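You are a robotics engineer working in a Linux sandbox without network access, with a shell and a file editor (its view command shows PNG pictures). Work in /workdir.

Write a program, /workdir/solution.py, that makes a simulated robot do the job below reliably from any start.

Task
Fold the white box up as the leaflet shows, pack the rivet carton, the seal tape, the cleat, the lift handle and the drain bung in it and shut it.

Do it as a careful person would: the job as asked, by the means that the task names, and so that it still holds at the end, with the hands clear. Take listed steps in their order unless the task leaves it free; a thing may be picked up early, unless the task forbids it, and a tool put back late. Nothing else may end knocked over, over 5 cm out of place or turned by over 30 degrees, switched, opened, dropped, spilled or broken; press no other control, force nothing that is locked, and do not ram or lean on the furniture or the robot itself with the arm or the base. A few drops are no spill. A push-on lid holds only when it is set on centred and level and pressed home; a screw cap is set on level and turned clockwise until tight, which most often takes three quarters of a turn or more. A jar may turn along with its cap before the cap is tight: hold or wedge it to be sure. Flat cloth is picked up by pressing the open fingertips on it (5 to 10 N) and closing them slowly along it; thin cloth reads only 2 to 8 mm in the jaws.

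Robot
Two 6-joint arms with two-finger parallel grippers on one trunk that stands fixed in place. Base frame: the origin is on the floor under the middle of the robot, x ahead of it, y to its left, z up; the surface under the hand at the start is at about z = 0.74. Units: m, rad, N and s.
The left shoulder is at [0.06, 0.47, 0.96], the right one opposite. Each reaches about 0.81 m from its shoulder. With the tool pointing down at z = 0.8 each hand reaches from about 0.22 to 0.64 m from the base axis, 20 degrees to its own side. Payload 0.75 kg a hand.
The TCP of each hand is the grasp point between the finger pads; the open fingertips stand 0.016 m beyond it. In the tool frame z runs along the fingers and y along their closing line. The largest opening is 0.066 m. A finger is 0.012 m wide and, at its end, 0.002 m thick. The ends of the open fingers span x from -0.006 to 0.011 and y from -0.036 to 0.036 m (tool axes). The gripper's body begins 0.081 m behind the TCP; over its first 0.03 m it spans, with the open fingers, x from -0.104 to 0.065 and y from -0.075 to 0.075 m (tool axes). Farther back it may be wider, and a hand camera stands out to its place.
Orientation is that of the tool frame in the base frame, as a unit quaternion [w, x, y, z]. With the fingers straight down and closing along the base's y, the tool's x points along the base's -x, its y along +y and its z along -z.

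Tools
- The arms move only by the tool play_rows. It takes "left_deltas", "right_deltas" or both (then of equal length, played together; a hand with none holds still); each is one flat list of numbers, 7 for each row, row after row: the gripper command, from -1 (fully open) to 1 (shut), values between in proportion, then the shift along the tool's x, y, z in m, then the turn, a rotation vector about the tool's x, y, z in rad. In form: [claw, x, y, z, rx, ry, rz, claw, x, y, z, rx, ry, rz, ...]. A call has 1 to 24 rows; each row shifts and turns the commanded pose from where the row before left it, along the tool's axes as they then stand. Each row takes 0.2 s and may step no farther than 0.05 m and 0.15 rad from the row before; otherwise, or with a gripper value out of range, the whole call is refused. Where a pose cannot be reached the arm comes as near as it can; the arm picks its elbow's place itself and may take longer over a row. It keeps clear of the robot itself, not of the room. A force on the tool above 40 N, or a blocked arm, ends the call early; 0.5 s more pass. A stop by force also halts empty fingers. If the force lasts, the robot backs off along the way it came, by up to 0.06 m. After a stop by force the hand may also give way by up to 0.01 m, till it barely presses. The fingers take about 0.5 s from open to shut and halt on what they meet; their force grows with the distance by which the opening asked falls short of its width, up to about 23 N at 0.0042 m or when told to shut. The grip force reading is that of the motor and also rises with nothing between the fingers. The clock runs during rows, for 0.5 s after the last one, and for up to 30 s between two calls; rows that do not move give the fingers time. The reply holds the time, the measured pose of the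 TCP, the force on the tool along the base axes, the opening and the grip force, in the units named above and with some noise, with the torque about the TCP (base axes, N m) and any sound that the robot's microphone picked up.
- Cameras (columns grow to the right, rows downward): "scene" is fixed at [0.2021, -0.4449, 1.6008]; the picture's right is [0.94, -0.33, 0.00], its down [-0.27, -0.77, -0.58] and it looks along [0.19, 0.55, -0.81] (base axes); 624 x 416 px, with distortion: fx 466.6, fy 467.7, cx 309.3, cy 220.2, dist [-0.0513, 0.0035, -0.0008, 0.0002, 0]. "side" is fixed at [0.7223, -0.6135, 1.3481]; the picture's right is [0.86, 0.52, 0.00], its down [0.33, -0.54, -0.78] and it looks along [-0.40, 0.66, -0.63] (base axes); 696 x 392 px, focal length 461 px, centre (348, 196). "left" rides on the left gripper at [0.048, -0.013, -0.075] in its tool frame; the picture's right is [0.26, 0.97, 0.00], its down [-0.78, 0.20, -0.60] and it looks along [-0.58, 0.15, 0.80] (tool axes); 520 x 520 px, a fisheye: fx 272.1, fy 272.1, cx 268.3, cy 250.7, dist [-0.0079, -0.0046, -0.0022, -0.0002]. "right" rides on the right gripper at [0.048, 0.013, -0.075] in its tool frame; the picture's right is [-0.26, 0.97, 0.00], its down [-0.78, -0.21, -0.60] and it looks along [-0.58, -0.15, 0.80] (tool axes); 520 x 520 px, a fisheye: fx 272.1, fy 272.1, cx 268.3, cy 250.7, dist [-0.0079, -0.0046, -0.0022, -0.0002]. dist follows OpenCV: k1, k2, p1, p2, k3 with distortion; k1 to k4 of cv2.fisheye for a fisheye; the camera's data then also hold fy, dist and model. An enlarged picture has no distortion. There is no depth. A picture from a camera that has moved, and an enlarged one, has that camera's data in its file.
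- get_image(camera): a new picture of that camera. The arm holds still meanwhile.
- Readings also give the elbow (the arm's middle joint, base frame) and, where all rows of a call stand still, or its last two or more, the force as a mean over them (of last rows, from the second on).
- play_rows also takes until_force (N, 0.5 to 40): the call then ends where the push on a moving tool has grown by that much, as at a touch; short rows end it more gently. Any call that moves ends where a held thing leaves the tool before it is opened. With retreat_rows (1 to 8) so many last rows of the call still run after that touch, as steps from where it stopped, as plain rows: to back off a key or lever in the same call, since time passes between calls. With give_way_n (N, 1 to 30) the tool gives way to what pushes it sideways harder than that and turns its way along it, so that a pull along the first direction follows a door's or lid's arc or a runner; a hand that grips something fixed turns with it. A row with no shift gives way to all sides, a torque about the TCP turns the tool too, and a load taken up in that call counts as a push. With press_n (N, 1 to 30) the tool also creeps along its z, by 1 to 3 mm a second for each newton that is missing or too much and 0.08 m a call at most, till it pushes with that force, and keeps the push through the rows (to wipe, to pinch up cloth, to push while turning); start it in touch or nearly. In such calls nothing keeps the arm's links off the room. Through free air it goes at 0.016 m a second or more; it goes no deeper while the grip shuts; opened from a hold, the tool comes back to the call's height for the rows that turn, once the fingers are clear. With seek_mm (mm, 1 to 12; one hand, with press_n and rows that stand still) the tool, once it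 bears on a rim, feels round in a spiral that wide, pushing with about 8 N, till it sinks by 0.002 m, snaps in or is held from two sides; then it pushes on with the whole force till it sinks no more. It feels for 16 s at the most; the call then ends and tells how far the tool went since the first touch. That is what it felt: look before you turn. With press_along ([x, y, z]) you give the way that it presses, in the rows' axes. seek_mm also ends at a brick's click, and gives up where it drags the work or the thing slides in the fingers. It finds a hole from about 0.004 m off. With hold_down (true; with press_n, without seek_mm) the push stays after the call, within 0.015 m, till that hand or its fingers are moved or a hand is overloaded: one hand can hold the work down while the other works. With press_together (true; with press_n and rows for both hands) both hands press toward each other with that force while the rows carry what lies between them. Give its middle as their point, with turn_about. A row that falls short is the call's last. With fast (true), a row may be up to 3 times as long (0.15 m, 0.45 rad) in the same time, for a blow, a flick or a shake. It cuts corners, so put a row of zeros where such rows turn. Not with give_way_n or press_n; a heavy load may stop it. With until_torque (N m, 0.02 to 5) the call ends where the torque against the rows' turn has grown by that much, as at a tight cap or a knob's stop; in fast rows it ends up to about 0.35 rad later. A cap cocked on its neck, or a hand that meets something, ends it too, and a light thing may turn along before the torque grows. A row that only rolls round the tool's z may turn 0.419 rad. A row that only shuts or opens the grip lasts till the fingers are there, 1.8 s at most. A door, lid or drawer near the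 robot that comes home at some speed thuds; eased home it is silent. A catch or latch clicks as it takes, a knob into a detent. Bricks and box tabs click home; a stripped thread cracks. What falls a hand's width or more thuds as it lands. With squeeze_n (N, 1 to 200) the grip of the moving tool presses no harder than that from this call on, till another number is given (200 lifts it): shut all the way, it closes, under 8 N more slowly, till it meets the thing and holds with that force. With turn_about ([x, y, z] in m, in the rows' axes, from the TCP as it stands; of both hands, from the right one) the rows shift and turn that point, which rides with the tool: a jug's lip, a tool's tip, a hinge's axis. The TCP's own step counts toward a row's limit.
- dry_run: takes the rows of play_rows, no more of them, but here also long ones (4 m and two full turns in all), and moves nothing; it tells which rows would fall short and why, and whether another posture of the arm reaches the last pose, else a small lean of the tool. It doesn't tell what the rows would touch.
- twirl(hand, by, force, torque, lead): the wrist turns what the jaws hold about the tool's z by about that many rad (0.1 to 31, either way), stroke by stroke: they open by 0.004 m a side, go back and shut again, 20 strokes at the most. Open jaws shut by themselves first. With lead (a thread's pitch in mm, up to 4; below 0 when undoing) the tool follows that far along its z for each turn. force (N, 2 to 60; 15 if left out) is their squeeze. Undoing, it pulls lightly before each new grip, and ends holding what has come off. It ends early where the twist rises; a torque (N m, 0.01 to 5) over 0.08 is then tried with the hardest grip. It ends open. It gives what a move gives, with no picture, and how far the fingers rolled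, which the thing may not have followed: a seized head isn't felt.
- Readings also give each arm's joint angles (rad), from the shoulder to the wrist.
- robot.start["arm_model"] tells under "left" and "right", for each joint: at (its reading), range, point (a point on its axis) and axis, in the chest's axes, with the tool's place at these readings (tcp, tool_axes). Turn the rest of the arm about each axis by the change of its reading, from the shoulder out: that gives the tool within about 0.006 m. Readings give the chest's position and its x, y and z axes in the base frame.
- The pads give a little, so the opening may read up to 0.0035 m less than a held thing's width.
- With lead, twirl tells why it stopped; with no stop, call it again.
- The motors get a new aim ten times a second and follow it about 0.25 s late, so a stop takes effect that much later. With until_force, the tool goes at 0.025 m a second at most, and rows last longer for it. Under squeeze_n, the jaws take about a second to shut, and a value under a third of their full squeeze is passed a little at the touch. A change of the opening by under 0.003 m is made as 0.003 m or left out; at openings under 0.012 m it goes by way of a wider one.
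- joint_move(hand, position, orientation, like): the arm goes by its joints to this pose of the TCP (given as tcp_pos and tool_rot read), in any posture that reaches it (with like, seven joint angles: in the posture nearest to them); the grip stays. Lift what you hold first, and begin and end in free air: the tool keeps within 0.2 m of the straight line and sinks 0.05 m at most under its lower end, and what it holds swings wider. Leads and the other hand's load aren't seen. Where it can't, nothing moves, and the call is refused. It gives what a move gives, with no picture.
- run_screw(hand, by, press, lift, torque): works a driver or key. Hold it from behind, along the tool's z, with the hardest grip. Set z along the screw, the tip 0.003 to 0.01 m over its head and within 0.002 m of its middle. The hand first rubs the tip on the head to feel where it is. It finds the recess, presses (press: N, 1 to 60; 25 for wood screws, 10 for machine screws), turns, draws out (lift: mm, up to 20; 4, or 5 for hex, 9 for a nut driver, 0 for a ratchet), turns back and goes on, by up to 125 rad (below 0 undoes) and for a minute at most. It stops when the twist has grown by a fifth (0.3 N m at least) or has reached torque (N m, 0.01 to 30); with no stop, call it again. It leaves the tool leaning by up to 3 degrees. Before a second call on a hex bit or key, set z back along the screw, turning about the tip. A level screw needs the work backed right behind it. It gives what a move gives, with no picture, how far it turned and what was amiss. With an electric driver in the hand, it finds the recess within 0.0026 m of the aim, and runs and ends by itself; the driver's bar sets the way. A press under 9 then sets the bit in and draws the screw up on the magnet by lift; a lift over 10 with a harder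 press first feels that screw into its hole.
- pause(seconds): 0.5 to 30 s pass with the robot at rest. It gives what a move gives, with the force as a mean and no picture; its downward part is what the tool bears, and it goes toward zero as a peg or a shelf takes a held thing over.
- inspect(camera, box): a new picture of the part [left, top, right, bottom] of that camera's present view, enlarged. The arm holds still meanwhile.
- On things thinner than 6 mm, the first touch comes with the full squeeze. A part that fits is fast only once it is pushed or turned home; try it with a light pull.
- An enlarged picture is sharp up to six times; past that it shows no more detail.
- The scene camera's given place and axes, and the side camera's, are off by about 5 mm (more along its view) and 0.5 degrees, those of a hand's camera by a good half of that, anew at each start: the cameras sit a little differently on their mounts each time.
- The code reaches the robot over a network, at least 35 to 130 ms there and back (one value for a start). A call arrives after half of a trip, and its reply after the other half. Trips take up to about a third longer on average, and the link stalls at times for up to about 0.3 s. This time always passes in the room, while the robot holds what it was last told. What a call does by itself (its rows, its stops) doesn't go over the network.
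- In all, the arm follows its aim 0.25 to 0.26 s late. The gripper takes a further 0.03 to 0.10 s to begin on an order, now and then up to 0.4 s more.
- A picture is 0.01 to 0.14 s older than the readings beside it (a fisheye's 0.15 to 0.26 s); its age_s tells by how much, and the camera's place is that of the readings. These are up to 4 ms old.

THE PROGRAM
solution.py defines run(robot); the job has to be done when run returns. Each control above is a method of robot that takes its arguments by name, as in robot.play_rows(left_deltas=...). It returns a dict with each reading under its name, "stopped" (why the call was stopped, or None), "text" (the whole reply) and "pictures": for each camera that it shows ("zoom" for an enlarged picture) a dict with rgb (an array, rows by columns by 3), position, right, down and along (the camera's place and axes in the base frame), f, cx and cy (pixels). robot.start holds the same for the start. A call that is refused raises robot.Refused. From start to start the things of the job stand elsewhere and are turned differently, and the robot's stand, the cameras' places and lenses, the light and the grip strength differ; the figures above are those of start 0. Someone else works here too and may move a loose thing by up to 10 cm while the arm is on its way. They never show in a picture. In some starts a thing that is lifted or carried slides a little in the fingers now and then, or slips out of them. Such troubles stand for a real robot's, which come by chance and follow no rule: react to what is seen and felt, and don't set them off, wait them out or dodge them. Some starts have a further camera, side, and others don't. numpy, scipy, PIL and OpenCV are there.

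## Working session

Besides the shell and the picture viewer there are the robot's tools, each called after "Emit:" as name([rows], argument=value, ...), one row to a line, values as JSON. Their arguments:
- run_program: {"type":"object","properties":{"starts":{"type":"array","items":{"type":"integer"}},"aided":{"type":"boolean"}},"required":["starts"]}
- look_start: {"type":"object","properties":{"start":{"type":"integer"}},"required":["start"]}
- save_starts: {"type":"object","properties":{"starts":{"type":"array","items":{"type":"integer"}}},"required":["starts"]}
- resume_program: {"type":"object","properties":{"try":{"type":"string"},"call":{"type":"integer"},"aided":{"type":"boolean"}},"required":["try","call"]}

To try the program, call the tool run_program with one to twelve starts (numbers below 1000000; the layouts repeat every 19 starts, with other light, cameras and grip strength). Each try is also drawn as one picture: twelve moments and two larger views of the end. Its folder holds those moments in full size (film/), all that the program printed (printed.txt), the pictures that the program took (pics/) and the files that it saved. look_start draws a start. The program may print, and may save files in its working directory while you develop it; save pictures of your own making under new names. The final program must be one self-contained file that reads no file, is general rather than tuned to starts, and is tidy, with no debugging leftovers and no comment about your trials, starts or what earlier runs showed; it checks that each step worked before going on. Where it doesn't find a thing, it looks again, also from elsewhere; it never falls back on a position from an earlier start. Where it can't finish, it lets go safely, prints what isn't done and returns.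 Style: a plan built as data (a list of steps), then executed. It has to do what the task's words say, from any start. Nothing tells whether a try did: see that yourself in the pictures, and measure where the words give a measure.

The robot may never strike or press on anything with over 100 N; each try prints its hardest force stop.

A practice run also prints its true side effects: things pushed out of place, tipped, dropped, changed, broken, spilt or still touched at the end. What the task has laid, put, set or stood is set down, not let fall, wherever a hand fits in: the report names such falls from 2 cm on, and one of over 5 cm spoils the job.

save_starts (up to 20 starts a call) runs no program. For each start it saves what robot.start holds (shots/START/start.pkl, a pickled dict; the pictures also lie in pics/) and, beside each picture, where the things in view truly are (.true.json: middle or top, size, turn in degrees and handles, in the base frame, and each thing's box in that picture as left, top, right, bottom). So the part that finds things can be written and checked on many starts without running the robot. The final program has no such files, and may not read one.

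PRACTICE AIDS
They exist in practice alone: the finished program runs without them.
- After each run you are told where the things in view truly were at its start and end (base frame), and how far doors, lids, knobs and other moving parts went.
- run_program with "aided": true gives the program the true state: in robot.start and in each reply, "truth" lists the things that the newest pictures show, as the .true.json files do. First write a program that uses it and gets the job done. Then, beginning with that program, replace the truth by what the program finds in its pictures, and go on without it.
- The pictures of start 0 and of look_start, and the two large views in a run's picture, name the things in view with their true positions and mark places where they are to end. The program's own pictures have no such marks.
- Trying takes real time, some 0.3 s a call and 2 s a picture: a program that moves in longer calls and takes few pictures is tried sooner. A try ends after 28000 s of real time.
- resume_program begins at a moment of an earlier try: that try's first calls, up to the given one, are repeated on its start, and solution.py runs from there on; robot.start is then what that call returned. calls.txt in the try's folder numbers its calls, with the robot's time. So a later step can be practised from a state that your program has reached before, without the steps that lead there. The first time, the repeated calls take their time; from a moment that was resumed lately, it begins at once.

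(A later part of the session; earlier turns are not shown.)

```bash
cd /workdir && sed -n '/def raise_side/,/def lock_front/p' dev/job.py | sed -n '12,100p'
```

```text
                rig.move(rest=2, left=side_push(self.box, s, angle))
        rig.wait(2)
        show("over", "left"), peek()
        rig.move(speed=0.08, left=[side_push(self.box, s, a, 4) for a in (125, 105, 86)] + [side_push(self.box, s, 70, 10)])
        self.box[name] = 87
        self.lift("left", by=0.07)
        self.watch("left", loose={name: (10, 120), ear_name(s, -1): (-50, 10), ear_name(s, 1): (-50, 10)})
        require(self.box[name] > 80, "the side does not stay up")

    def fold_ear(self, s, end):
        rig, name = self.rig, ear_name(s, end)

        def hands(box):
            path = ear_turn(box, s, end, np.linspace(box[name], 155, 10))
            return rig.roomiest({"left": [path[0].but(gap=0.036)] + path, "right": goal} for goal in front_pins(box))

        if self.box[name] < 75:
            self.make_room(lambda box: [hands(box)])
            self.hold(hands(self.box)["right"])
            opened, *path = hands(self.box)["left"]
            self.go("left", opened, 0.035)
            self.take("left", path[0], 0.036)
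            rig.move(speed=0.07, rest=12, left=path)
            rig.move(speed=0.07, left=ear_turn(self.box, s, end, (140, 120, 105, 90)))
            self.box[name] = 88
            self.let_go("left", 0.025, 0.07)
            self.watch("left", loose={name: (-30, 120)})
        require(self.box[name] > 70, "the ear does not stay in")

    def raise_front(self):
        """Lift the box by a side, get a finger under the front wall, press the floor down and push the wall up."""
        rig = self.rig
        if self.box["front"] < 40:
            self.make_room(lambda box: [{"left": side_grip(box, 1), "right": wall_lift(box, 25, 64, -17)},
                                        {"left": floor_pin(box), "right": [wall_lift(box, a) for a in (25, 60, 100)]}])
            side = side_grip(self.box, 1)
            self.park("right")
            self.go("left", backed(side, 0.05, 0.034))
            self.take("left", side, 0.034)
            self.go("right", wall_lift(self.box, 25, 64, -17))
            rig.move(left=side.but(UP * 0.06))
            rig.move(right=[wall_lift(self.box, 25, 30, -17), wall_lift(self.box, 25)])
            rig.move(left=side.but(UP * 0.02))
            self.let_go("left", 0.03, 0.05)
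            self.press(left=floor_pin(self.box))
            self.box = self.box.copy({"front": 16, "top": 8, "inner": 6})
            self.watch("left", shift=0.03, loose={"front": (0, 40)})
            require(self.box["front"] > 8, "the finger is not under the front wall")
            rig.move(speed=0.06, rest=18, right=[wall_lift(self.box, a) for a in range(30, 101, 10)])
            rig.move(right=[wall_lift(self.box, a) for a in range(90, 20, -15)] + [wall_lift(self.box, 25, 50, 15)])
            self.box = self.box.copy({"front": 52, "top": 0, "inner": 0})
            self.lift("left", by=0.08)
            self.watch("left", loose={"front": (0, 90)})
        require(self.box["front"] > 38, "the front wall does not stay up")

    def roll_front(self):
        """Lead the inner wall over the top, pinch the double wall shut and ease off, so that the tabs find their slots."""
        rig = self.rig
        if self.box["front"] < 80:
            self.make_room(lambda box: [{"left": floor_pin(box), "right": roll_path(box)[:1] + roll_path(box)[1::5]},
                                        {"right": [wall_pinch(box, 5, 15, 30), wall_pinch(box, -12, 35, 36)]}])
            self.press(left=floor_pin(self.box))
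            self.go("right", roll_path(self.box)[0])
            self.watch("left")
            rig.move(speed=0.05, right=roll_path(self.box))
            show("rolled", "right"), peek(0, -60, 0.13)
            self.lift("left", by=0.1)
            self.park("left")
            rig.move(right=[wall_pinch(self.box, 5, 15, 32).but(-0.003 * UP), wall_pinch(self.box, -12, 35, 36)])
            rig.settle("right", 0.002)
            show("tilted", "right"), peek(0, -60, 0.13)
            rig.move(rest=5, right=wall_pinch(self.box, -12, 35, 0))
            show("shut", "right"), peek(0, -60, 0.13)
            require(rig.gap("right") < 0.013, "the double wall did not shut")
            rig.move(rest=2, right=wall_pinch(self.box, -5, 35, 0).but(push=-8 * UP))
            for squeeze in (12, 8, 5, 3):
                rig.move(rest=6, squeeze=squeeze, right=rig.goal["right"])
            self.box = self.box.copy({"front": 90, "top": 81, "inner": 99})
            self.let_go("right", 0.04, 0.09)
            self.watch("right", shift=0.02, loose={"front": (30, 95)})
        require(self.box["front"] > 80, "the front wall sprang back")

    def lock_front(self):
```

```bash
cd /workdir && cat dev/vision.py
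```

```text
# ---------------------------------------------------------------- the box and how it is seen
TABLE, BOARD = 0.74, 0.003
UP = np.array([0.0, 0.0, 1.0])


def box_panels():
    """Each panel: parent, a point of its crease, the way out from it, outline (mm), cut edges."""
    def both(half):
        return half + [(-u, v) for u, v in half[::-1]]

    tabs = [(99.2, -132.5), (95.8, -179.7), (73.5, -179.7), (71.5, -182.7), (40.5, -182.7), (38.5, -179.7)]
    out = {
        "base": (None, (0, 0), (1, 0), both([(101.5, -76.5), (101.5, 76.5)]), []),
        "front": ("base", (0, -76.5), (0, -1), both([(103, -76.5), (103, -125.6)]), [0, 2]),
        "top": ("front", (0, -125.6), (0, -1), both([(99.2, -125.6), (99.2, -132.5)]), [0, 2]),
        "inner": ("top", (0, -132.5), (0, -1), both(tabs), range(11)),
        "back": ("base", (0, 76.5), (0, 1), both([(101.8, 76.5), (101.8, 125.6)]), [0, 2]),
        "lid": ("back", (0, 125.6), (0, 1), both([(96.5, 125.6), (96.5, 268.5)]), []),
        "flap": ("lid", (0, 268.5), (0, 1), both([(92.7, 268.5), (81, 310)]), [0, 1, 2]),
    }
    for s, name in ((-1, "near"), (1, "far")):
        def at(points):
            return [(s * u, v) for u, v in points]
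        out[name] = ("base", (s * 101.5, 0), (s, 0), at([(101.5, -74), (151, -74), (151, 74), (101.5, 74)]), [1])
        out[name + " front ear"] = (name, (s * 127, -73), (0, -1), at(
            [(105.2, -73), (105.2, -133.5), (139, -133.5), (149.2, -113.5), (149.2, -73)]), range(4))
        out[name + " back ear"] = (name, (s * 127, 73), (0, 1), at(
            [(105, 73), (105, 129.6), (139, 129.6), (149.2, 109.6), (149.2, 73)]), range(4))
        out[name + " wing"] = ("lid", (s * 96.5, 197), (s, 0), at(
            [(96.5, 132), (104.5, 133.5), (113.5, 138.5), (122, 148.5), (130, 160), (138.5, 177), (138.5, 246.5),
             (96.5, 263)]), range(7))
    return out


PANELS = box_panels()
NAMES = list(PANELS)
INDEX = {name: k for k, name in enumerate(NAMES)}
OUTLINES = [np.array(PANELS[name][3], float) / 1000 for name in NAMES]


def cut_edges(step=0.004):
    """Points along the cut edges of the flat blank: panel, place, outward normal."""
    rows = []
    slots = [np.array([(37.7, -72.7), (37.7, -68), (74.5, -68), (74.5, -72.7)]) * [s, 1] / 1000 for s in (-1, 1)]
    shapes = [(k, OUTLINES[k], PANELS[name][4], 1) for k, name in enumerate(NAMES)]
    for k, poly, cuts, out in shapes + [(0, slot, [1, 3], -1) for slot in slots]:
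        nxt = np.roll(poly, -1, 0)
        turn = out * np.sign(np.sum(poly[:, 0] * nxt[:, 1] - poly[:, 1] * nxt[:, 0]))
        for e in cuts:
            d = nxt[e] - poly[e]
            count = int(np.linalg.norm(d) / step)
            rows += [[k, *(poly[e] + d * (j + 0.5) / count), 0, *(turn * unit([d[1], -d[0]])), 0] for j in range(count)]
    rows = np.array(rows)
    return rows[:, 0].astype(int), rows[:, 1:4], rows[:, 4:7]


def carried_by():
    """[i, k] tells whether the crease of panel k moves panel i."""
    m = np.eye(len(NAMES), dtype=bool)
    for k, name in enumerate(NAMES[1:], 1):
        m[k] |= m[INDEX[PANELS[name][0]]]
    return m


EDGE_PANEL, EDGE_AT, EDGE_OUT = cut_edges()
CARRIED = carried_by()


def in_polygon(p, poly):
    a, b = poly[None], np.roll(poly, -1, 0)[None]
    x, y = p[:, :1], p[:, 1:2]
    span = b[..., 1] - a[..., 1]
    cross = a[..., 0] + (y - a[..., 1]) * (b[..., 0] - a[..., 0]) / np.where(span == 0, 1e-12, span)
    return (((a[..., 1] > y) != (b[..., 1] > y)) & (x < cross)).sum(1) % 2 == 1


class Box:
    """The place of the box's floor (under its middle) and the angle of every crease."""

    def __init__(self, x, y, yaw):
        self.t = pose([x, y, TABLE], rz(yaw))
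        self.angles, self.locked = np.zeros(len(NAMES)), {}

    def copy(self, angles=()):
        other = Box(0, 0, 0)
        other.t, other.angles, other.locked = self.t.copy(), self.angles.copy(), self.locked
        for name in angles:
            other[name] = angles[name]
        return other

    def put(self, x, y, yaw):
        other = self.copy()
        other.t = Box(x, y, yaw).t
        return other

    def lock(self):
        """From now on the tray is rigid."""
        self.locked = {name: 90 for name in NAMES if name.endswith(("front", "far", "ear"))} | {"top": 83, "inner": 97}
        self.angles = self.copy(self.locked).angles

    @property
    def lid_angles(self):
        return [self[name] for name in ("back", "lid", "flap")]

    @property
    def yaw(self):
        return np.arctan2(self.t[1, 0], self.t[0, 0])

    def __getitem__(self, name):
        return np.degrees(self.angles[INDEX[name]])

    def __setitem__(self, name, degrees):
        self.angles[INDEX[name]] = np.radians(degrees)

    def frames(self):
        """For each panel: its transform from the flat blank, a point of its crease, the crease's axis."""
        ts, points, axes = [self.t @ pose(UP * BOARD / 2, np.eye(3))], [self.t[:3, 3]], [UP]
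        for k, name in enumerate(NAMES[1:], 1):
            parent, at, out = PANELS[name][:3]
            p, a, t = np.array([*at, 0]) / 1000, np.array([out[1], -out[0], 0.0]), ts[INDEX[parent]]
            r = rotm(a * self.angles[k])
            ts.append(t @ pose(p - r @ p, r))
            points.append(t[:3, :3] @ p + t[:3, 3])
            axes.append(t[:3, :3] @ a)
        return np.array(ts), np.array(points), np.array(axes)

    def seen_edges(self, eye, pick=slice(None)):
        """Points on the cut edges, their outward normals, the normals of their panels and whether the eye sees them."""
        ts, panel = self.frames()[0], EDGE_PANEL[pick]
        r = ts[panel, :3, :3]
        p, free = np.einsum("nij,nj->ni", r, EDGE_AT[pick]) + ts[panel, :3, 3], np.ones(len(panel), bool)
        for k, t in enumerate(ts):
            a, e = (p - t[:3, 3]) @ t[:3, :3], (eye - t[:3, 3]) @ t[:3, :3]
            i = np.flatnonzero((a[:, 2] * e[2] < 0) & (panel != k) & free)
            if len(i):
                hit = a[i] + (e - a[i]) * (a[i, 2] / (a[i, 2] - e[2]))[:, None]
                free[i[in_polygon(hit, OUTLINES[k])]] = False
        return p, np.einsum("nij,nj->ni", r, EDGE_OUT[pick]), r[:, :, 2], free


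class View(Camera):
    """A picture made ready for finding the rims of white board."""

    def __init__(self, pic, name, q=None):
        super().__init__(pic)
        self.name, self.q, self.given = name, q, self.t.copy()
        rgb = cv2.GaussianBlur(self.rgb.astype(np.float32), (0, 0), 0.8)
        self.white = np.percentile(rgb[..., 0], 95)
        self.blue = rgb[..., 2] / self.white
        smooth = cv2.GaussianBlur(rgb, (0, 0), 1.2)
        self.pale = (smooth[..., 2] + 1) / (smooth[..., 0] + 1)
        self.dark = smooth[..., 0] < 0.45 * self.white
        bulk = cv2.morphologyEx((self.dark & (self.pale > 0.7)).astype(np.uint8), cv2.MORPH_OPEN, np.ones((7, 7)))
        self.hidden = cv2.dilate(bulk, np.ones((9, 9))).astype(np.float32)

    def to_rim(self):
        """For each of twelve directions: how far each pixel is from a step that way from white to brown."""
        gx, gy = (cv2.Sobel(-self.pale, cv2.CV_32F, k, 1 - k) for k in (1, 0))
        steps = (cv2.Canny(np.int16(gx * 1000), np.int16(gy * 1000), 110, 220, L2gradient=True) > 0) & (self.hidden == 0)
        way = np.arctan2(gy, gx)
        return np.array([cv2.distanceTransform(np.uint8(~(steps & (np.cos(way - k * np.pi / 6) > 0.9))), cv2.DIST_L2, 3)
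                         for k in range(12)])

    def to_line(self):
        """How far each pixel is from a thin dark line."""
        dip = cv2.morphologyEx(self.blue, cv2.MORPH_BLACKHAT, np.ones((11, 11)))
        return cv2.distanceTransform(np.uint8((dip < 0.07) | (self.hidden > 0)), cv2.DIST_L2, 3)

    def bare(self):
        """How deep each pixel lies in the bare, brown table."""
        brown = self.pale < 0.72 * np.percentile(self.pale[~self.dark], 95)
        return cv2.distanceTransform(np.uint8(brown & (self.hidden == 0)), cv2.DIST_L2, 3)

    def pixels(self, p, length):
        """How many pixels a length spans at these points."""
        return 1.5 + length * self.f[0] / np.linalg.norm(p - self.t[:3, 3], axis=-1)

    def stray(self, p, slack):
        """How clearly (0 to 1) the table shows where these points of board should be."""
        return np.clip(sample(self.bare, self.project(p), 0.0) / self.pixels(p, slack) - 0.5, 0, 1)

    def support(self, p, n, slack):
        """How well (0 to 1) rim points with pixel normals n lie on such steps, when they may be off by slack (m)."""
        u = np.round(self.project(p)).astype(int)
        inside = np.clip(u, 0, np.array(self.pale.shape[::-1]) - 1)
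        way = np.round(np.arctan2(n[:, 1], n[:, 0]) * 6 / np.pi).astype(int) % 12
        return np.maximum(1 - self.to_rim[way, inside[..., 1], inside[..., 0]] / self.pixels(p, slack), 0) * (u == inside).all(-1)

    def rims(self, box, pick=slice(None)):
        """The rims of the faces turned to the camera: points, pixels, outward pixel normals, whether in sight."""
        p, out, face, free = box.seen_edges(self.t[:3, 3], pick)
        slant = self.facing(p, face)
        p = p + face * (np.sign(slant) * BOARD / 2)[:, None]
        u = self.project(p)
        t = self.project(p + 1e-4 * np.cross(face, out)) - u
        n = np.column_stack([t[:, 1], -t[:, 0]]) / np.maximum(np.linalg.norm(t, axis=1), 1e-9)[:, None]
        n *= np.sign(((self.project(p + 1e-4 * out) - u) * n).sum(1))[:, None]
        return p, u, n, free & (np.abs(slant) > 0.1)

    def facing(self, p, normal):
        """The cosines between normals and the way to the camera; zero where the picture does not show the point."""
        ray = self.t[:3, 3] - p
        shown = (ray @ self.t[:3, 2] < -0.02) & (sample(self.hidden, self.project(p), 1.0) < 0.01)
        return shown * (ray * normal).sum(1) / np.linalg.norm(ray, axis=1)

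    def evidence(self, box, pick):
        """How much speaks for these edges: steps from white to brown at the rims, dark lines where a cut faces the camera."""
        p, out, _, free = box.seen_edges(self.t[:3, 3], pick)
        rim, _, n, shown = self.rims(box, pick)
        steps = shown * self.support(rim, n, 0.003) - 1.5 * self.stray(p, 0.004)
        lines = np.maximum(1 - sample(self.to_line, self.project(p)) / self.pixels(p, 0.002), 0) - 0.3
        return steps[(out[:, 2] > -0.7) | (p[:, 2] > TABLE + 0.012)].sum() + lines[free & (self.facing(p, out) > 0.4)].sum()


def nudged(t, x):
    return pose(t[:3, 3] + x[:3], rotm(x[3:]) @ t[:3, :3])


def difference(a, b):
    return np.r_[a[:3, 3] - b[:3, 3], rotv(a[:3, :3] @ b[:3, :3].T)]


def refine(box, views, reaches, place, creases, slack):
    """Fit the box's place, its creases and the cameras to the rims seen; the last three are how far each may be off."""
    n = 6 + len(NAMES)
    sigma = np.maximum(np.r_[place, creases, np.tile(slack, len(views))], 1e-7)
    x, before, cams = np.zeros(len(sigma)), box.copy(), [v.t.copy() for v in views]
    for reach in reaches:
        _, points, axes = box.frames()
        found = []
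        for j, v in enumerate(views):
            p, u, nrm, free = v.rims(box)
            v.sought, v.matched = free, np.zeros(len(p), bool)
            if not free.any():
                continue
            i = np.flatnonzero(free)
            off, depth = find_steps(v.blue, u[i], nrm[i], reach, v.hidden)
            i, off = i[depth > 0.06], off[depth > 0.06]
            v.matched[i] = np.abs(off) < 1.3
            p, u, nrm = p[i], u[i], nrm[i]
            g = np.column_stack([((v.project(p + 1e-5 * e) - u) * nrm).sum(1) / 1e-5 for e in np.eye(3)])
            jac = np.zeros((len(i), len(x)))
            jac[:, :3], jac[:, 3:6] = g, np.cross(p - box.t[:3, 3], g)
            jac[:, 6:n] = (np.cross(axes[None], p[:, None] - points[None]) * g[:, None]).sum(2) * CARRIED[EDGE_PANEL[i]]
            jac[:, n + 6 * j:n + 6 * j + 6] = -np.hstack([g, np.cross(p - v.t[:3, 3], g)])
            found.append((jac * sigma, off, np.hypot(0.7, 0.0007 * np.linalg.norm(g, axis=1))))
        if not found:
            return np.zeros((len(x), len(x)))
        jac, off, noise = (np.concatenate(a) for a in zip(*found))
        dx = np.zeros(len(x))
        for scale in (0.7, 0.4, 0.25, 0.25):
            w = noise ** -2.0 / (1 + ((off - jac @ dx) / (scale * reach + 0.3)) ** 2) ** 2
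            info = jac.T * w @ jac
            dx = np.linalg.solve(info + np.eye(len(x)), jac.T * w @ off - x / sigma)
        x += dx * sigma
        box.t, box.angles = nudged(before.t, x[:6]), before.angles + x[6:n]
        for j, v in enumerate(views):
            v.t = nudged(cams[j], x[n + 6 * j:n + 6 * j + 6])
    return info / np.outer(sigma, sigma)


def seek_place(box, views, shift, turn, pick=slice(None)):
    """Move the box on the table, by up to shift and turn, to where its rims are best seen."""
    cell = max(shift / 14, 0.003)
    offsets = table_grid((0, 0), round(shift / cell) * cell, cell, 0).reshape(-1, 1, 3)
    rims, centre, best = [v.rims(box, pick) for v in views], box.t[:3, 3], (-1, None)
    for a in np.linspace(-turn, turn, 1 + 2 * int(turn * 0.15 / cell + 0.5)):
        score = sum(v.support((p[free][::2] - centre) @ rz(a).T + centre + offsets, n[free][::2], 1.5 * cell).sum(1)
                    for v, (p, _, n, free) in zip(views, rims))
        score = (score + 1) * (1 - 0.1 * (offsets[:, 0] ** 2).sum(1) / shift ** 2 - 0.1 * (a / turn) ** 2)
        best = max(best, (score.max(), np.r_[offsets[score.argmax(), 0], 0, 0, a]), key=first)
    box.t = nudged(box.t, best[1])


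def seek_crease(box, views, name, low, high):
    """Set a crease to the angle at which the rims that it carries are best seen."""
    pick, prior = np.flatnonzero(CARRIED[EDGE_PANEL, INDEX[name]]), box[name]

    def score(angle):
        return sum(v.evidence(box.copy({name: angle}), pick) for v in views) - 4 * min(abs(angle - prior) / 30, 1)

    box[name] = max(np.arange(low, high + 1, 2.0), key=score)


def table_grid(centre, half, cell, z):
    s = np.arange(-half, half + cell / 2, cell)
    x, y = np.meshgrid(centre[0] + s, centre[1] + s)
    return np.stack([x, y, np.full_like(x, z)], -1)


def find_blank(views, centre, half, yaws, cell=0.005):
    """The place at which the flat blank best explains the pale patch on the table, and how well."""
    grid = table_grid(centre, half + 0.35, cell, TABLE + BOARD)
    votes = 0
    for v in views:
        px = v.project(grid)
        ahead = (grid - v.t[:3, 3]) @ v.t[:3, 2] > 0.03
        lit = (sample((~v.dark).astype(np.float32), px) > 0.99) & ahead
        if lit.sum() > 200:
            pale = sample(v.pale, px)
            wood, board = np.percentile(pale[lit], [8, 92])
            votes = votes + lit * np.clip((pale - (wood + board) / 2) / 0.06, -1, 1)
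    votes = np.clip(votes + np.zeros(grid.shape[:2]), -1, 1).astype(np.float32)
    k, best = int(round(0.35 / cell)), (-1, None)
    for yaw in yaws:
        mask = np.zeros((2 * k + 1, 2 * k + 1), np.uint8)
        for poly in OUTLINES:
            cv2.fillPoly(mask, [np.round((poly @ rz(yaw)[:2, :2].T / cell + k) * 16).astype(np.int32)], 1, shift=4)
        disc = cv2.getStructuringElement(cv2.MORPH_ELLIPSE, (9, 9))
        wide, core = cv2.dilate(mask, disc).astype(np.float32), cv2.erode(mask, disc).astype(np.float32)
        shape = 2 * mask - wide - 0.8 * core
        _, score, _, (i, j) = cv2.minMaxLoc(cv2.matchTemplate(votes, shape / np.abs(shape).sum(), cv2.TM_CCORR))
        if score > best[0]:
            best = score, Box(*grid[j + k, i + k, :2], yaw)
    return best


def sight_blank(view, box):
    """Where a camera stands relative to the flat blank, and how sharply that is known; None if it is not seen well."""
    _, rough = find_blank([view], box.t[:2, 3], 0.05, box.yaw + np.radians(np.arange(-8, 9, 2)))
    still = np.zeros(len(NAMES))
    info = refine(rough, [view], (14, 10, 8, 6, 4, 3, 2, 2), np.zeros(6), still, [0.02] * 3 + [0.06] * 3)[-6:, -6:]
    if view.matched.sum() < 130 or view.matched.sum() < 0.6 * view.sought.sum():
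        return None
    cov = np.linalg.inv(info + np.eye(6)) + np.diag([0.0003] * 3 + [0.0012] * 3) ** 2
    return inv(rough.t) @ view.t, np.linalg.cholesky(np.linalg.inv(cov)).T


def finger_outline():
    """Points and tangents along the outline of the open fingers as the hand's camera sees them (tool frame)."""
    a, da = np.array([7.67, 36.0, 15.46]), np.array([0.213, 0.402, -1])
    b, db = np.array([-1.75, 33.0, 15.56]), np.array([-0.351, 0.095, -1])
    end = np.array([9.42, 0, -0.1])
    rows = [(a + t * da, da) for t in range(2, 30, 2)] + [(b + t * db, -db) for t in range(2, 60, 3)]
    rows = np.array(rows + [(b + t * end, unit(end)) for t in np.linspace(0.2, 0.8, 6)])
    return np.vstack([rows[:, 0], rows[:, 0] * [1, -1, 1]]) / 1000, np.vstack([rows[:, 1], rows[:, 1] * [-1, 1, -1]])


def find_mount(views, nominal):
    """The camera's place on the hand, from the outline of the open fingers in its pictures."""
    cam, (p, along) = views[0], finger_outline()
    img = cv2.GaussianBlur(np.log(np.mean([v.rgb.mean(2) for v in views], 0).astype(np.float32) + 20), (0, 0), 0.8)

    def pixels(x, points):
        t = nudged(nominal, x)
        return cam.lens((points - t[:3, 3]) @ t[:3, :3])

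    def outline(x):
        u = pixels(x, p)
        t = pixels(x, p + 1e-4 * along) - u
        return u, np.column_stack([-t[:, 1], t[:, 0]]) / np.linalg.norm(t, axis=1)[:, None]

    def contrast(x):
        u, n = outline(x)
        return (sample(img, u - 3 * n) - sample(img, u + 3 * n)).sum()

    steps = np.arange(-0.009, 0.0091, 0.001)
    x = max((np.r_[nominal[:3, :3] @ [a, b, c], 0, 0, 0] for a in steps for b in steps for c in (-0.003, 0, 0.003)),
            key=contrast)
    sigma = np.array([0.0025] * 3 + [0.0045] * 3)
    for reach in (6, 4, 3, 2, 2):
        u, n = outline(x)
        off, depth = find_steps(img, u, n, reach)
        w = (depth > 0.1) / (1 + (4 * off / reach) ** 2) / 0.3 ** 2
        jac = np.column_stack([((pixels(x + 1e-5 * e, p) - u) * n).sum(1) / 1e-5 for e in np.eye(6)])
        x = x + np.linalg.solve(jac.T * w @ jac + np.diag(sigma ** -2), jac.T * w @ off - x / sigma ** 2)
    return nudged(nominal, x)


class Calibration:
    """How the arms and the cameras truly stand, from sightings of the flat blank."""
    ARM = np.array([0.006] * 3 + [0.04] * 3 + [0.005] * 3 + [0.006] * 3 + [0.0004] * 3 + [0.003] * 3)
    FIXED = np.array([0.006] * 3 + [0.008] * 3)

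    def __init__(self, start):
        self.mount = {h: inv(read_pose(start, h)) @ Camera(start["pictures"][h]).t for h in HANDS}
        self.x = {name: np.zeros(18 if name in HANDS else 6) for name in start["pictures"]}
        self.sightings, self.places = [], []

    def footing(self, hand):
        x, pivot = self.x[hand], np.array([0.3, 0.15 * SIDE[hand], 0.85])
        r = rotm(x[9:12])
        return pose(x[6:9] + pivot - r @ pivot, r)

    def tool(self, hand, q):
        return self.footing(hand) @ fk(hand, q + self.x[hand][:6])

    def joints(self, hand, tool):
        return ik(hand, inv(self.footing(hand)) @ tool) - self.x[hand][:6]

    def camera(self, name, q, given):
        if name in HANDS:
            return self.tool(name, q) @ pose(self.x[name][12:15], rotm(self.x[name][15:])) @ self.mount[name]
        return nudged(given, self.x[name])

    def add(self, views, box):
        """Take in pictures of the flat blank lying near box; returns its place and the cameras that saw it."""
        used = []
        for v in views:
            v.t = self.camera(v.name, v.q, v.given)
            seen = sight_blank(v, box)
            if seen:
                self.sightings.append((v.name, v.q, v.given, len(self.places), *seen))
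                used.append(v.name)
        if not used:
            return box, used
        self.places.append([*box.t[:2, 3], box.yaw])
        sigma = np.concatenate([self.ARM if name in HANDS else self.FIXED for name in self.x])
        cuts = np.cumsum([len(x) for x in self.x.values()])

        def misfit(y):
            *parts, places = np.split(y, cuts)
            self.x, self.places = dict(zip(self.x, parts)), places.reshape(-1, 3).tolist()
            boxes = [Box(*p).t for p in self.places]
            return np.concatenate([root @ difference(boxes[k] @ rel, self.camera(name, q, given))
                                   for name, q, given, k, rel, root in self.sightings] + [y[:len(sigma)] / sigma])

        y = np.concatenate(list(self.x.values()) + self.places)
        misfit(least_squares(misfit, y, loss="soft_l1", f_scale=2, x_scale=0.01, max_nfev=25, ftol=1e-4).x)
        return Box(*self.places[-1]), used


def locate(box, views, shift, loose):
    """Fit the box to pictures; it may be off by shift (m), and the creases in loose anywhere in their ranges."""
    firm = np.flatnonzero(~CARRIED[EDGE_PANEL][:, [INDEX[name] for name in loose]].any(1))
    seek_place(box, views, shift, min(7 * shift, 0.6), firm)
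    if shift > 0.04:
        seek_place(box, views, 0.02, 0.14, firm)
    for name, (low, high) in loose.items():
        seek_crease(box, views, name, low, high)
    creases = np.radians([0] + [0 if name in box.locked else 5 if name in loose else 2 for name in NAMES[1:]])
    refine(box, views, (7, 5, 4, 3, 2, 2), [0.004, 0.004, 0, 0, 0, 0.025], creases, [0.0005] * 3 + [0.002] * 3)
    return sum(v.matched.astype(int) for v in views), sum(v.sought.astype(int) for v in views)
```

```bash
cd /workdir && cat dev/vt.py dev/all.py dev/ed.py; cat dev/packing.py; sed -n '/^def compare/,/^def note_thing/p' dev/devtools.py
```

```text
exec(open('/workdir/dev/load.py').read())
TRUE_NAME = {'front wall': 'front', 'wall top': 'top', 'inner wall': 'inner', 'back wall': 'back', 'lid': 'lid', 'lid flap': 'flap'}
for a_, b_ in (('left', 'near'), ('right', 'far')):
    TRUE_NAME.update({a_ + ' side': b_, a_ + ' front ear': b_ + ' front ear', a_ + ' back ear': b_ + ' back ear', a_ + ' lid wing': b_ + ' wing'})
def short(n): return ''.join(w[0] for w in n.split()) if ' ' in n else n
def view_of(run,e):
    d=sorted(glob.glob(f'/workdir/runs/{run}*'))[0]; t=e['t']
    v=View(dict(rgb=cv2.imread(glob.glob(f"{d}/p{e['n']:03d}_*")[0])[:,:,::-1].copy(),f=e['f'][0],fy=e['f'][1],cx=e['c'][0],cy=e['c'][1],model=e['model'],dist=e['dist'],right=t[:3,0],down=t[:3,1],along=t[:3,2],position=t[:3,3]),e['name'],e['q'])
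    return v
def true_box(es,box):
    b=box.copy(); seen=set()
    for e in es:
        for t in e.get('truth') or []:
            if t['name']=='white box': b.t=Box(*t['centre'][:2],np.radians(t['yaw'])).t
            elif 'now' in t and t['name'][10:] in TRUE_NAME: b[TRUE_NAME[t['name'][10:]]]=t['now']; seen.add(TRUE_NAME[t['name'][10:]])
    return b,seen
def draw(v,box):
    im=v.rgb[:,:,::-1].copy(); p,u,n,free=v.rims(box)
    for q in u[free]: cv2.circle(im,tuple(np.round(q).astype(int)),1,(0,0,255),-1)
    return im
def sheet(ims,h=420,cols=4,f='/workdir/pics/a.png'):
    ims=[cv2.resize(i,(int(i.shape[1]*h/i.shape[0]),h),interpolation=cv2.INTER_AREA) for i in ims]
    rows=[np.hstack(ims[k:k+cols]) for k in range(0,len(ims),cols)]; W=max(r.shape[1] for r in rows)
    cv2.imwrite(f,np.vstack([np.pad(r,((0,0),(0,W-r.shape[1]),(0,0))) for r in rows]))
def watch_at(run,n):
    j,log=load(run); k,loose=log[n]['watch']; es=[log[i] for i in range(n-k+1,n+1)]
    b=Box(0,0,0); b.t,b.angles=es[0]['box'][0].copy(),es[0]['box'][1].copy()
    return b,[view_of(run,e) for e in es],loose,es
def crop(v,im,p,r):
    u=v.project(p); k=int(v.f[0]*r/np.linalg.norm(p-v.t[:3,3])); return cv2.getRectSubPix(im,(2*k,2*k),tuple(map(float,u)))
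_watch_at=watch_at
def watch_at(run,n):
    b,V,loose,es=_watch_at(run,n)
    if abs(b['top']-83)<1e-3: a=b.angles.copy(); b.lock(); b.angles=a
    return b,V,loose,es
def drawm(v,box):
    im=v.rgb[:,:,::-1].copy(); p,u,n,free=v.rims(box)
    for q,m in zip(u[free],v.matched[free]): cv2.circle(im,tuple(np.round(q).astype(int)),1+(len(im)>600),(0,200,0) if m else (0,0,255),-1)
    return im
def experiment(j):
    j.step = getattr(j, 'step', 0)
    while j.step < min(len(PLAN), UNTIL):
        what, step, args, creases = PLAN[j.step]
        for attempt in range(TRIES):
            try:
                if attempt:
                    j.stand_back()
                    if j.box: j.find_box(creases)
                step(j, *args); break
            except Trouble as e:
                print('  TROUBLE', j.rig.robot.n, what, '-', str(e)[:100], [f.name for f in traceback.extract_tb(e.__traceback__) if hasattr(Job, f.name)])
                if j.box: peek(0, 0, 0.25)
        else: return
        j.step += 1; snap(what)
UNTIL, TRIES = 99, 3
def ed(name,*pairs):
    p=f'/workdir/dev/{name}.py'; s=open(p).read()
    for a,b in zip(pairs[::2],pairs[1::2]):
        if a not in s: print('MISSING in',name,':',a[:70])
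        s=s.replace(a,b)
    open(p,'w').write(s)
def put(name,text):
    """replace (or append) the functions / methods given in text, by name"""
    import re
    p=f'/workdir/dev/{name}.py'; s=open(p).read()
    text=text.strip('\n'); ind=re.match(r' *',text).group()
    last=None
    for blk in re.split(rf'\n+(?={ind}(?:def|class) )',text):
        head=re.match(rf'{ind}(def|class) \w+',blk).group()
        m=re.search(rf'^{head}\b.*?(?=\n+ {{0,{len(ind)}}}[^ \n]|\n*\Z)',s,re.S|re.M)
        if m: s=s[:m.start()]+blk+s[m.end():]; last=m.start()+len(blk)
        elif last: blk=('\n\n' if ind else '\n\n\n')+blk; s=s[:last]+blk+s[last:]; last+=len(blk)
        else: s=s.rstrip('\n')+('\n\n' if ind else '\n\n\n')+blk+'\n'
    open(p,'w').write(s)
def cut(name,*fns):
    import re
    p=f'/workdir/dev/{name}.py'; s=open(p).read()
    for fn in fns:
        ind=re.search(rf'^( *)(def|class) {fn}\b',s,re.M).group(1)
        s=re.sub(rf'^{ind}(def|class) {fn}\b.*?(\n+(?= {{0,{len(ind)}}}[^ \n])|\Z)','',s,count=1,flags=re.S|re.M)
    open(p,'w').write(s)


# ---------------------------------------------------------------- planning how a thing gets into the box
class Packer:
    """Finds a hand, a grip and a place to set a thing down: in the box, or first at a handier spot on the table."""

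    def __init__(self, rig, box, thing):
        self.rig, self.box, self.thing, self.balls = rig, box, thing, box_balls(box, 0.015)
        self.ways = [(hand, grip) for grip in thing.grips() for hand in HANDS[::-1]]
        self.into_box = {}
        for hand, grip in self.ways:
            if grip[2] == 0 and thing.width(grip[0]) == thing.grip[2]:
                room, slot = max(((self.room(hand, grip, t), t) for t in slots(box, thing, grip[0])), key=first)
                if room > 0:
                    self.into_box[hand, grip] = slot

    def room(self, hand, grip, t):
        """The spare room of a hand at the thing, if that lay at t, and on its way up from there."""
        rig, goal = self.rig, grasp(self.thing, t, *grip)
        room = min(joint_room(rig.joints_for(hand, g)) for g in (goal, goal.but(UP * CARRY)))
        if room < -0.004:
            return room - 1
        q = rig.joints_for(hand, goal)
        if in_tray(self.box, t):
            gap = goal.gap - 0.01
            return min(rig.room(**{hand: goal}), tray_room(self.box, rig.cal.tool(hand, q), gap, body(hand, q, gap)))
        return min(room, rig.room(**{hand: goal}), apart(body(hand, q, goal.gap), self.balls) - 0.012)

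    def takes(self, ways, t):
        """These ways to take the thing at t with their room, the best first."""
        return sorted(((min(self.room(*way, t), 0.003), way) for way in ways), key=first, reverse=True)

    def spots(self):
        """Free places on the table, the nearest first."""
        spots = table_grid((0.45, -0.05), 0.2, 0.025, TABLE).reshape(-1, 3)
        for p in sorted(spots, key=lambda p: np.linalg.norm(p - self.thing.t[:3, 3])):
            ball = np.array([[*p, self.thing.size[0] / 2 + 0.012]])
            if p[0] > 0.29 and min(self.rig.ground.room(ball), apart(ball, self.balls)) > 0 and not in_tray(self.box, pose(p, DOWN)):
                yield from (pose(p, rz(yaw)) for yaw in np.radians(np.arange(0, 360, 30)))

    def plan(self):
        direct = self.takes(self.into_box, self.thing.t)[:1]
        takes = self.takes(self.ways, self.thing.t)
        if not direct or direct[0][0] < min(takes[0][0] - 0.004, 0):
            takes = [way for room, way in takes[:6] if room > max(takes[0][0] - 0.002, -0.02)]
            for t in self.spots() if takes else ():
                way = next(((hand, grip) for hand, grip in takes if self.room(hand, grip[:2], t) > 0), None)
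                if way and any(self.room(*onward, t) > 0.005 for onward in self.into_box):
                    return *way, t
        require(direct and direct[0][0] > -0.02, f"no hand can get at the {self.thing.name}")
        return *direct[0][1], self.into_box[direct[0][1]]
def compare(box, views, matched, sought, loose):
    T = [t for e in JOB.rig.robot.log[-len(views):] for t in e.get('truth') or []]
    JOB.rig.robot.truth = list({t['name']: t for t in T}.values()); old, JOB.box = JOB.box, box
    JOB.rig.robot.log[-1]['watch'] = (len(views), loose)
    print('    seen', JOB.rig.robot.n, f'{matched.sum()}/{sought.sum()}', *[f'{short(n)}~{JOB.box[n]:.0f}' for n in loose or ()], truth_line(True, loose or ())); JOB.box = old


def note_thing(thing, score, t):
```

```bash
cd /workdir && cat dev/rig.py
```

```text
# ---------------------------------------------------------------- moving the soft arms
TIP = pose([0.003, 0.0, 0.016], np.eye(3))
FRICTION = np.array([0.005, 0.0125, 0.007, 0.0015, 0.001, 0.0045])
COMPLIANCE = 1 / np.array([250.0, 265.0, 227.0, 40.0, 40.0, 20.0])
OPEN = 0.066


def sag(hand, q):
    """How far the arm's own weight pulls each joint from its aim."""
    t, p, a = chain(hand, q)
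    upper, fore, along, across = (np.cross(v, -UP) @ a.T for v in (p[2] - p[1], p[3] - p[2], t[:3, 2], t[:3, 0]))
    outer = fore + 0.06 * along
    return np.array([0, 42.6 * upper[1] + 38.1 * outer[1], 26.6 * outer[2], 11.6 * along[3] - 2.1 * across[3],
                     8.8 * along[4] - 0.9 * across[4], 0]) / 1000


def aim(z, y=None, x=None):
    """Tool axes with the fingers along z and the closing line (or the camera's side) towards y (or x)."""
    z = unit(z)
    x = unit(np.cross(y, z)) if x is None else unit(x - z * (z @ x))
    return np.column_stack([x, np.cross(z, x), z])


class Goal:
    """Where the fingertips are to be, how far open, and with what force they push on the work."""

    def __init__(self, p, r, gap=None, push=(0, 0, 0)):
        self.p, self.r, self.gap, self.push = np.array(p, float), np.array(r), gap, np.array(push, float)

    def but(self, by=(0, 0, 0), **new):
        return Goal(**{"p": self.p + by, "r": self.r, "gap": self.gap, "push": self.push, **new})

    def towards(self, other, s):
        return Goal(self.p + s * (other.p - self.p), self.r @ rotm(s * rotv(self.r.T @ other.r)),
                    self.gap + s * (other.gap - self.gap), self.push + s * (other.push - self.push))


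class Trouble(Exception):
    """A step did not work."""


def require(condition, otherwise):
    if not condition:
        raise Trouble(otherwise)


class Rig:
    """The robot with its calibration: takes true fingertip goals, gives true poses and pictures."""

    def __init__(self, robot):
        self.robot, self.reply = robot, robot.start
        self.cal, self.ground = Calibration(robot.start), Ground()
        self.lenses = {name: Camera(pic) for name, pic in robot.start["pictures"].items()}
        self.aims, self.goal, self.slide = {}, {}, {}
        self.clicks, self.lost_at = 0, None
        self.trim = {h: np.zeros(3) for h in HANDS}
        for h in HANDS:
            q = self.joints(h)
            self.aims[h], self.goal[h], self.slide[h] = fk(h, q - sag(h, q)), self.here(h), np.zeros(6)
            if np.linalg.norm(rotv(DOWN @ self.aims[h][:3, :3])) < 0.03:
                self.aims[h][:3, :3] = DOWN

    def joints(self, hand):
        return ik(hand, read_pose(self.reply, hand))

    def tip(self, hand):
        return self.cal.tool(hand, self.joints(hand)) @ TIP

    def gap(self, hand):
        return self.reply[hand + "_grip_width"]

    def here(self, hand):
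        t = self.tip(hand)
        return Goal(t[:3, 3], t[:3, :3], self.goal[hand].gap if hand in self.goal else self.gap(hand))

    def miss(self, hand):
        return self.goal[hand].p - self.tip(hand)[:3, 3]

    def joints_for(self, hand, goal):
        return self.cal.joints(hand, pose(goal.p, goal.r) @ inv(TIP))

    def rooms(self, **goals):
        arms = {h: (self.joints_for(h, g), OPEN if g.gap is None else g.gap) for h, g in goals.items()}
        out = rooms(self.ground, arms)
        for h, goal in goals.items():
            if out[h + " joints"] < -0.015:
                out[h + " joints"] -= np.linalg.norm((self.cal.tool(h, arms[h][0]) @ TIP)[:3, 3] - goal.p)
        return out

    def room(self, **paths):
        """The least spare room while the hands go through these goals together."""
        paths = {h: p if isinstance(p, list) else [p] for h, p in paths.items()}
        for h, path in paths.items():
            if np.abs(np.diff([self.joints_for(h, g) for g in path], axis=0)).max(initial=0) > 3:
                return -0.05
        return min(min(self.rooms(**{h: p[min(k, len(p) - 1)] for h, p in paths.items()}).values())
                   for k in range(max(map(len, paths.values()))))

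    def row(self, hand, goal, last_q):
        """One row towards a goal, allowing for the joints' sag, friction and give."""
        q = self.joints_for(hand, goal.but(self.trim[hand]))
        self.slide[hand] = np.clip(self.slide[hand] + (q - last_q) / 0.003, -1, 1)
        load = COMPLIANCE * (goal.push @ jacobian(hand, q)[:3])
        step = inv(self.aims[hand]) @ fk(hand, q - sag(hand, q) + FRICTION * self.slide[hand] + load)
        shift, turn = step[:3, 3], rotv(step[:3, :3])
        shift, turn = shift / max(1, np.linalg.norm(shift) / 0.049), turn / max(1, np.linalg.norm(turn) / 0.149)
        self.aims[hand] = self.aims[hand] @ pose(shift, rotm(turn))
        return [float(np.clip(1 - 2 * goal.gap / OPEN, -1, 1)), *shift.tolist(), *turn.tolist()], q

    def move(self, speed=0.1, rest=0, trims=None, squeeze=200, **paths):
        """Lead the hands through their goals together."""
        todo = self.stations({h: p if isinstance(p, list) else [p] for h, p in paths.items()}, speed)
        todo += todo[-1:] * rest
        q = {h: self.joints_for(h, self.goal[h].but(self.trim[h])) for h in paths}
        for h in paths:
            angles = np.array([q[h]] + [self.joints_for(h, station[h]) for station in todo])
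            if np.abs(np.diff(angles, axis=0)).max() > 2:
                raise Trouble(f"the {h} wrist cannot turn that far")
        self.guard(todo)
        self.trim.update(trims or {})
        while todo:
            rows, done = {h + "_deltas": [] for h in paths}, min(len(todo), 24)
            for station, h in itertools.product(todo[:done], paths):
                row, q[h] = self.row(h, station[h], q[h])
                rows[h + "_deltas"] += row
            self.reply = self.robot.play_rows(squeeze_n=squeeze, **rows)
            self.clicks += self.reply["text"].count("click")
            stop = self.reply["stopped"] or "out of reach" in self.reply["text"] and "a hand could not reach"
            if stop:
                for h in paths:
                    self.aims[h], self.goal[h] = fk(h, self.joints(h) - sag(h, self.joints(h))), self.here(h)
                if "left the tool" not in stop:
                    raise Trouble(stop)
                self.lost_at = self.goal[h].p
                done = int(re.search(r"row (\d+)|$", stop).group(1) or done)
            self.goal.update(todo[done - 1])
            todo = todo[done:]

    def way(self, hand, a, b):
        """Goals from a to b along which the joints turn evenly, and the height changes evenly."""
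        qa, qb = self.joints_for(hand, a), self.joints_for(hand, b)
        n = 1 + int(max(np.linalg.norm(b.p - a.p) / 0.033, np.linalg.norm((qb - qa)[3:]) / 0.12))
        tips = [self.cal.tool(hand, qa + (qb - qa) * k / n) @ TIP for k in range(1, n)]
        return [Goal([*t[:2, 3], z], t[:3, :3], b.gap) for t, z in zip(tips, np.linspace(a.p[2], b.p[2], n + 1)[1:])] + [b]

    def travel(self, hand, goal, clear, below=0.0, squeeze=200):
        """Go up, over what is in the way (the balls clear, by below more) and down to a goal in free air."""
        start, other = self.goal[hand].but(push=(0, 0, 0)), OTHER[hand]
        best = (-1, None)
        for height in TABLE + below + np.array([0.05, 0.09, 0.13, 0.18, 0.24]):
            a, b = (g.but(UP * max(height - g.p[2], 0)) for g in (start, goal))
            way = self.way(hand, a, b)
            room = min(self.room(**{hand: way[::2], other: self.goal[other]}), min(
                min(apart(body(hand, self.joints_for(hand, g), OPEN), clear) - 0.025, g.p[2] - TABLE - 0.03) - below
                for g in way[::2]))
            if room > best[0] + 0.002:
                best = room, [a] + way + [goal]
            if room > 0.004:
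                break
        self.move(speed=0.2, rest=1, squeeze=squeeze, **{hand: best[1]})
        self.learn_trim(hand)

    def settle(self, hand, within=0.001, axes=(1, 1, 1), tries=4, squeeze=200):
        """Trim the aim till the free fingertips are at their goal."""
        for _ in range(tries):
            miss = self.miss(hand) * axes
            if np.linalg.norm(miss) < within:
                return
            self.move(trims={hand: np.clip(self.trim[hand] + 0.7 * miss, -0.02, 0.02)}, squeeze=squeeze,
                      **{hand: self.goal[hand]})

    def learn_trim(self, hand):
        self.trim[hand] = self.trim[hand] + 0.4 * self.miss(hand)

    def look(self, name, at=None, radius=None):
        """A calibrated picture, enlarged to a ball round a point if one is given."""
        q, lens = self.joints(name) if name in HANDS else None, self.lenses[name]
        t = self.cal.camera(name, q, lens.t)
        if at is None:
            pic = self.robot.get_image(camera=name)["pictures"][name]
        else:
            size = np.array(lens.rgb.shape[1::-1])
            u = np.clip(lens.lens((at - t[:3, 3]) @ t[:3, :3]), 10, size - 10)
            k = lens.f[0] * radius / np.linalg.norm(at - t[:3, 3])
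            part = np.r_[np.maximum(u - k, 0), np.minimum(u + k, size)]
            pic = self.robot.inspect(camera=name, box=[int(v) for v in part])["pictures"]["zoom"]
        return self.place(View(pic, name, q))

    def place(self, view):
        view.t, view.mount = self.cal.camera(view.name, view.q, self.lenses[view.name].t), self.cal.mount.get(view.name)
        return view

    def roomiest(self, options, enough=0.005):
        """The first of the options (paths by hand) that has room enough, else the one with most."""
        best = (-1, None)
        for paths in options:
            best = max(best, (self.room(**paths), paths), key=first)
            if best[0] > enough:
                break
        return best[1]

    def wait(self, seconds):
        for _ in range(int(np.ceil(seconds / 30))):
            self.reply = self.robot.pause(seconds=max(float(seconds / np.ceil(seconds / 30)), 0.5))

    def stations(self, paths, speed):
        """The hands' goals row by row; a hand whose list is shorter waits at its last."""
        out = [{h: self.goal[h] for h in paths}]
        for k in range(max(map(len, paths.values()))):
            ends = {h: path[min(k, len(path) - 1)] for h, path in paths.items()}
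            legs = {h: (out[-1][h], g.but(gap=out[-1][h].gap if g.gap is None else g.gap)) for h, g in ends.items()}
            n = int(np.ceil(max(max(np.linalg.norm(b.p - a.p) / (0.2 * speed), np.linalg.norm(b.push - a.push) / 6,
                                    np.linalg.norm(rotv(a.r.T @ b.r)) / 0.13, 1) for a, b in legs.values())))
            out += [{h: a.towards(b, j / n) for h, (a, b) in legs.items()} for j in range(1, n + 1)]
        return out[1:]

    def guard(self, stations):
        """Refuse a move that would lead into the table, the deck or the other arm."""
        now = self.rooms(**self.goal)
        for station in stations[::-2]:
            for kind, room in self.rooms(**self.goal | station).items():
                if room < min(TOUCHING.get(kind.split()[-1], -1), now[kind] - 0.002):
                    raise Trouble(f"no room ({kind})")
```

```bash
cd /workdir && cat > /tmp/l1.py <<'EOF'
exec(open('/workdir/dev/vt.py').read())
for run,lo,hi in (('073_start5',540,556),('070_start5',574,590),('054_start0',540,556),('055_start11',600,900)):
    j,log=load(run)
    ks=[k for k in sorted(log) if lo<=k<=hi and 't' in log[k]][-8:]
    print(run,[(k,log[k]['name']) for k in ks], max(log))
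    b=Box(0,0,0); e=log[ks[-1]]; b.t,b.angles=e['box'][0].copy(),e['box'][1].copy()
    tb,seen=true_box([log[k] for k in ks[-3:]],b); print(np.round(difference(tb.t,b.t)*1000), np.round(tb.lid_angles))
EOF
python3 /tmp/l1.py; cat dev/load.py; ls runs/073_start5* | tail -12
```

```text
073_start5 [(540, 'right'), (542, 'right'), (545, 'right'), (548, 'scene'), (549, 'right'), (550, 'left'), (551, 'side'), (552, 'scene')] 554
[  1.   2.  -0.   0.  -0. -19.] [88. 93. 86.]
070_start5 [(574, 'right'), (577, 'right'), (580, 'scene'), (581, 'right'), (582, 'left'), (583, 'side')] 586
[ 0. -1. -0.  0. -0. -5.] [63. 58. 94.]
054_start0 [(545, 'scene'), (546, 'right'), (547, 'left'), (548, 'side'), (553, 'scene'), (554, 'right'), (555, 'left'), (556, 'side')] 575
[-0. -1. -0. -0. -0.  2.] [75. 41. 59.]
055_start11 [(642, 'side'), (650, 'right'), (652, 'right'), (655, 'right'), (658, 'scene'), (659, 'right'), (660, 'left'), (661, 'side')] 664
[-4. -7. -0. -0.  0. -8.] [88. 95. 85.]
exec(open('/workdir/dev/off.py').read())
import zlib,glob
def unplain(o):
    if isinstance(o, dict):
        d = {k: unplain(v) for k, v in o.items()}
        if '__cls' in d:
            x = object.__new__(globals()[d.pop('__cls')]); x.__dict__.update(d); return x
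        return d
    if isinstance(o, (list, tuple)): return type(o)(unplain(v) for v in o)
    return o
def load(run,n=None):
    d=sorted(glob.glob(f'/workdir/runs/{run}*'))[0]
    n=n or max(int(f.split('_')[-1][:-4]) for f in glob.glob(d+'/snap_*'))
    return unplain(pickle.loads(zlib.decompress(open(f'{d}/snap_{n}.pkl','rb').read()))[1]),{e['n']:e for e in pickle.load(open(d+'/log.pkl','rb'))}
p540_right.jpg
p542_right.jpg
p545_right.jpg
p548_scene.jpg
p549_right.jpg
p550_left.jpg
p551_side.jpg
p552_scene.jpg
pics
printed.txt
snap_554.pkl
solution.py
```

```bash
cd /workdir && sed -n '/^def lid_raise/,$p' dev/moves.py; sed -n '/^def slots/,/^def look_down/p' dev/moves.py | head -60; grep -n "^def \|^[A-Z_]* =" dev/moves.py | cut -c1-110
```

```text
def lid_raise(box):
    """From behind the open lid till the back wall stands and the lid begins to fold."""
    if box["lid"] < 20:
        return ([lid_lift(box, box["back"], 15)] + [lid_lift(box, a) for a in np.linspace(box["back"], 90, 6)]
                + [lid_push(box, *a) for a in ((6, 100), (10, 60), (20, 58))])
    upright = lid_push(box, box["lid"], 60)
    return [upright.but(p=swung(box, "back", upright, a).p) for a in np.linspace(box["back"] - 115, 0, 7)]


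def look_down(hand, p, tilt):
    """A place to look down on the table at p from."""
    z = lean(tilt, bearing(hand, p))
    return Goal([*p[:2], TABLE] - 0.15 * z, aim(z, x=level(bearing(hand, p) + 180)), OPEN)


def bearing(hand, p):
    """The heading (degrees) from a shoulder to a point."""
    return np.degrees(np.arctan2(*(p[:2] - shoulder(hand)[:2])[::-1]))


def pad(box, hand, u, v, tilt, skew):
    """A light pin that leans away from the hand's shoulder."""
    heading = bearing(hand, box.t @ [u / 1000, v / 1000, 0, 1]) - np.degrees(box.yaw) + skew
    return pin(box, u, v, tilt, heading, 6.5, 30)


def slot_reach(box, hand, thing):
    return {hand: at(box, (*thing.slot * 1000, 6), lean(25 * (hand == "right"), 90), 270, thing.grip[2] * 1000 + 20)}
def slots(box, thing, turn):
    """The two ways round in which a thing lies at its place in the box."""
    yaw = -np.radians(turn) * thing.round
    return [box.t @ pose([*thing.slot, BOARD], rz(yaw + s * np.pi / 2)) for s in (-1, 1)]


def in_tray(box, t):
    return (np.abs((inv(box.t) @ t)[:2, 3]) < [0.1, 0.073]).all()


def lid_raise(box):
    """From behind the open lid till the back wall stands and the lid begins to fold."""
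    if box["lid"] < 20:
        return ([lid_lift(box, box["back"], 15)] + [lid_lift(box, a) for a in np.linspace(box["back"], 90, 6)]
                + [lid_push(box, *a) for a in ((6, 100), (10, 60), (20, 58))])
    upright = lid_push(box, box["lid"], 60)
    return [upright.but(p=swung(box, "back", upright, a).p) for a in np.linspace(box["back"] - 115, 0, 7)]


def look_down(hand, p, tilt):
4:SIDES = {-1: "near", 1: "far"}
5:CARRY = 0.085
8:def lean(degrees, heading):
14:def level(heading):
18:def polar(radius, degrees):
22:def at(box, place, z, camera, gap, push=(0, 0, 0), finger=None):
31:def resting(goal, force):
37:def pin(box, u, v, tilt, heading, force=10, gap=50, camera=180):
42:def ear_pinch(box, s, u=105.2, v=-130.5, gap=36, force=5):
47:def ear_roll(box, s, angles, force=5):
53:def side_wedge(box, s, angle, clear=0, inward=0, upward=0):
59:def side_push(box, s, angle, clear=0):
68:def swung(box, name, goal, degrees):
75:def wall_lift(box, angle, out=0, higher=0):
81:def wall_roll(box, angle):
90:def grip(box, name, u, v, heading, camera, gap=0, above=0):
97:def ear_name(s, end):
101:def ear_turn(box, s, end, angles):
106:def front_pins(box):
111:def side_hands(box, s):
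116:def wall_pinch(box, tilt, aside, gap):
122:def pitched(box, degrees):
129:def wall_grip(box, aside=28, gap=0):
134:def wing_turn(box, s, angles):
139:def flap_turn(box, poses):
145:def lid_lift(box, angle, clear=0):
151:def lid_push(box, angle, reach, force=0):
158:def from_front(box, v, z):
163:def flap_push(box, lid, flap, clear=0):
169:def wing_pinch(box, s, steps, out=0):
180:def side_grip(box, s, tilt=0):
184:def floor_pin(box):
188:def roll_path(box):
196:def ridge_press(box, u, tilt, force):
200:def backed(goal, distance, gap=None):
205:def grasp(thing, t, turn, tilt, skew=0):
213:def slots(box, thing, turn):
219:def in_tray(box, t):
223:def lid_raise(box):
232:def look_down(hand, p, tilt):
238:def bearing(hand, p):
243:def pad(box, hand, u, v, tilt, skew):
249:def slot_reach(box, hand, thing):
```

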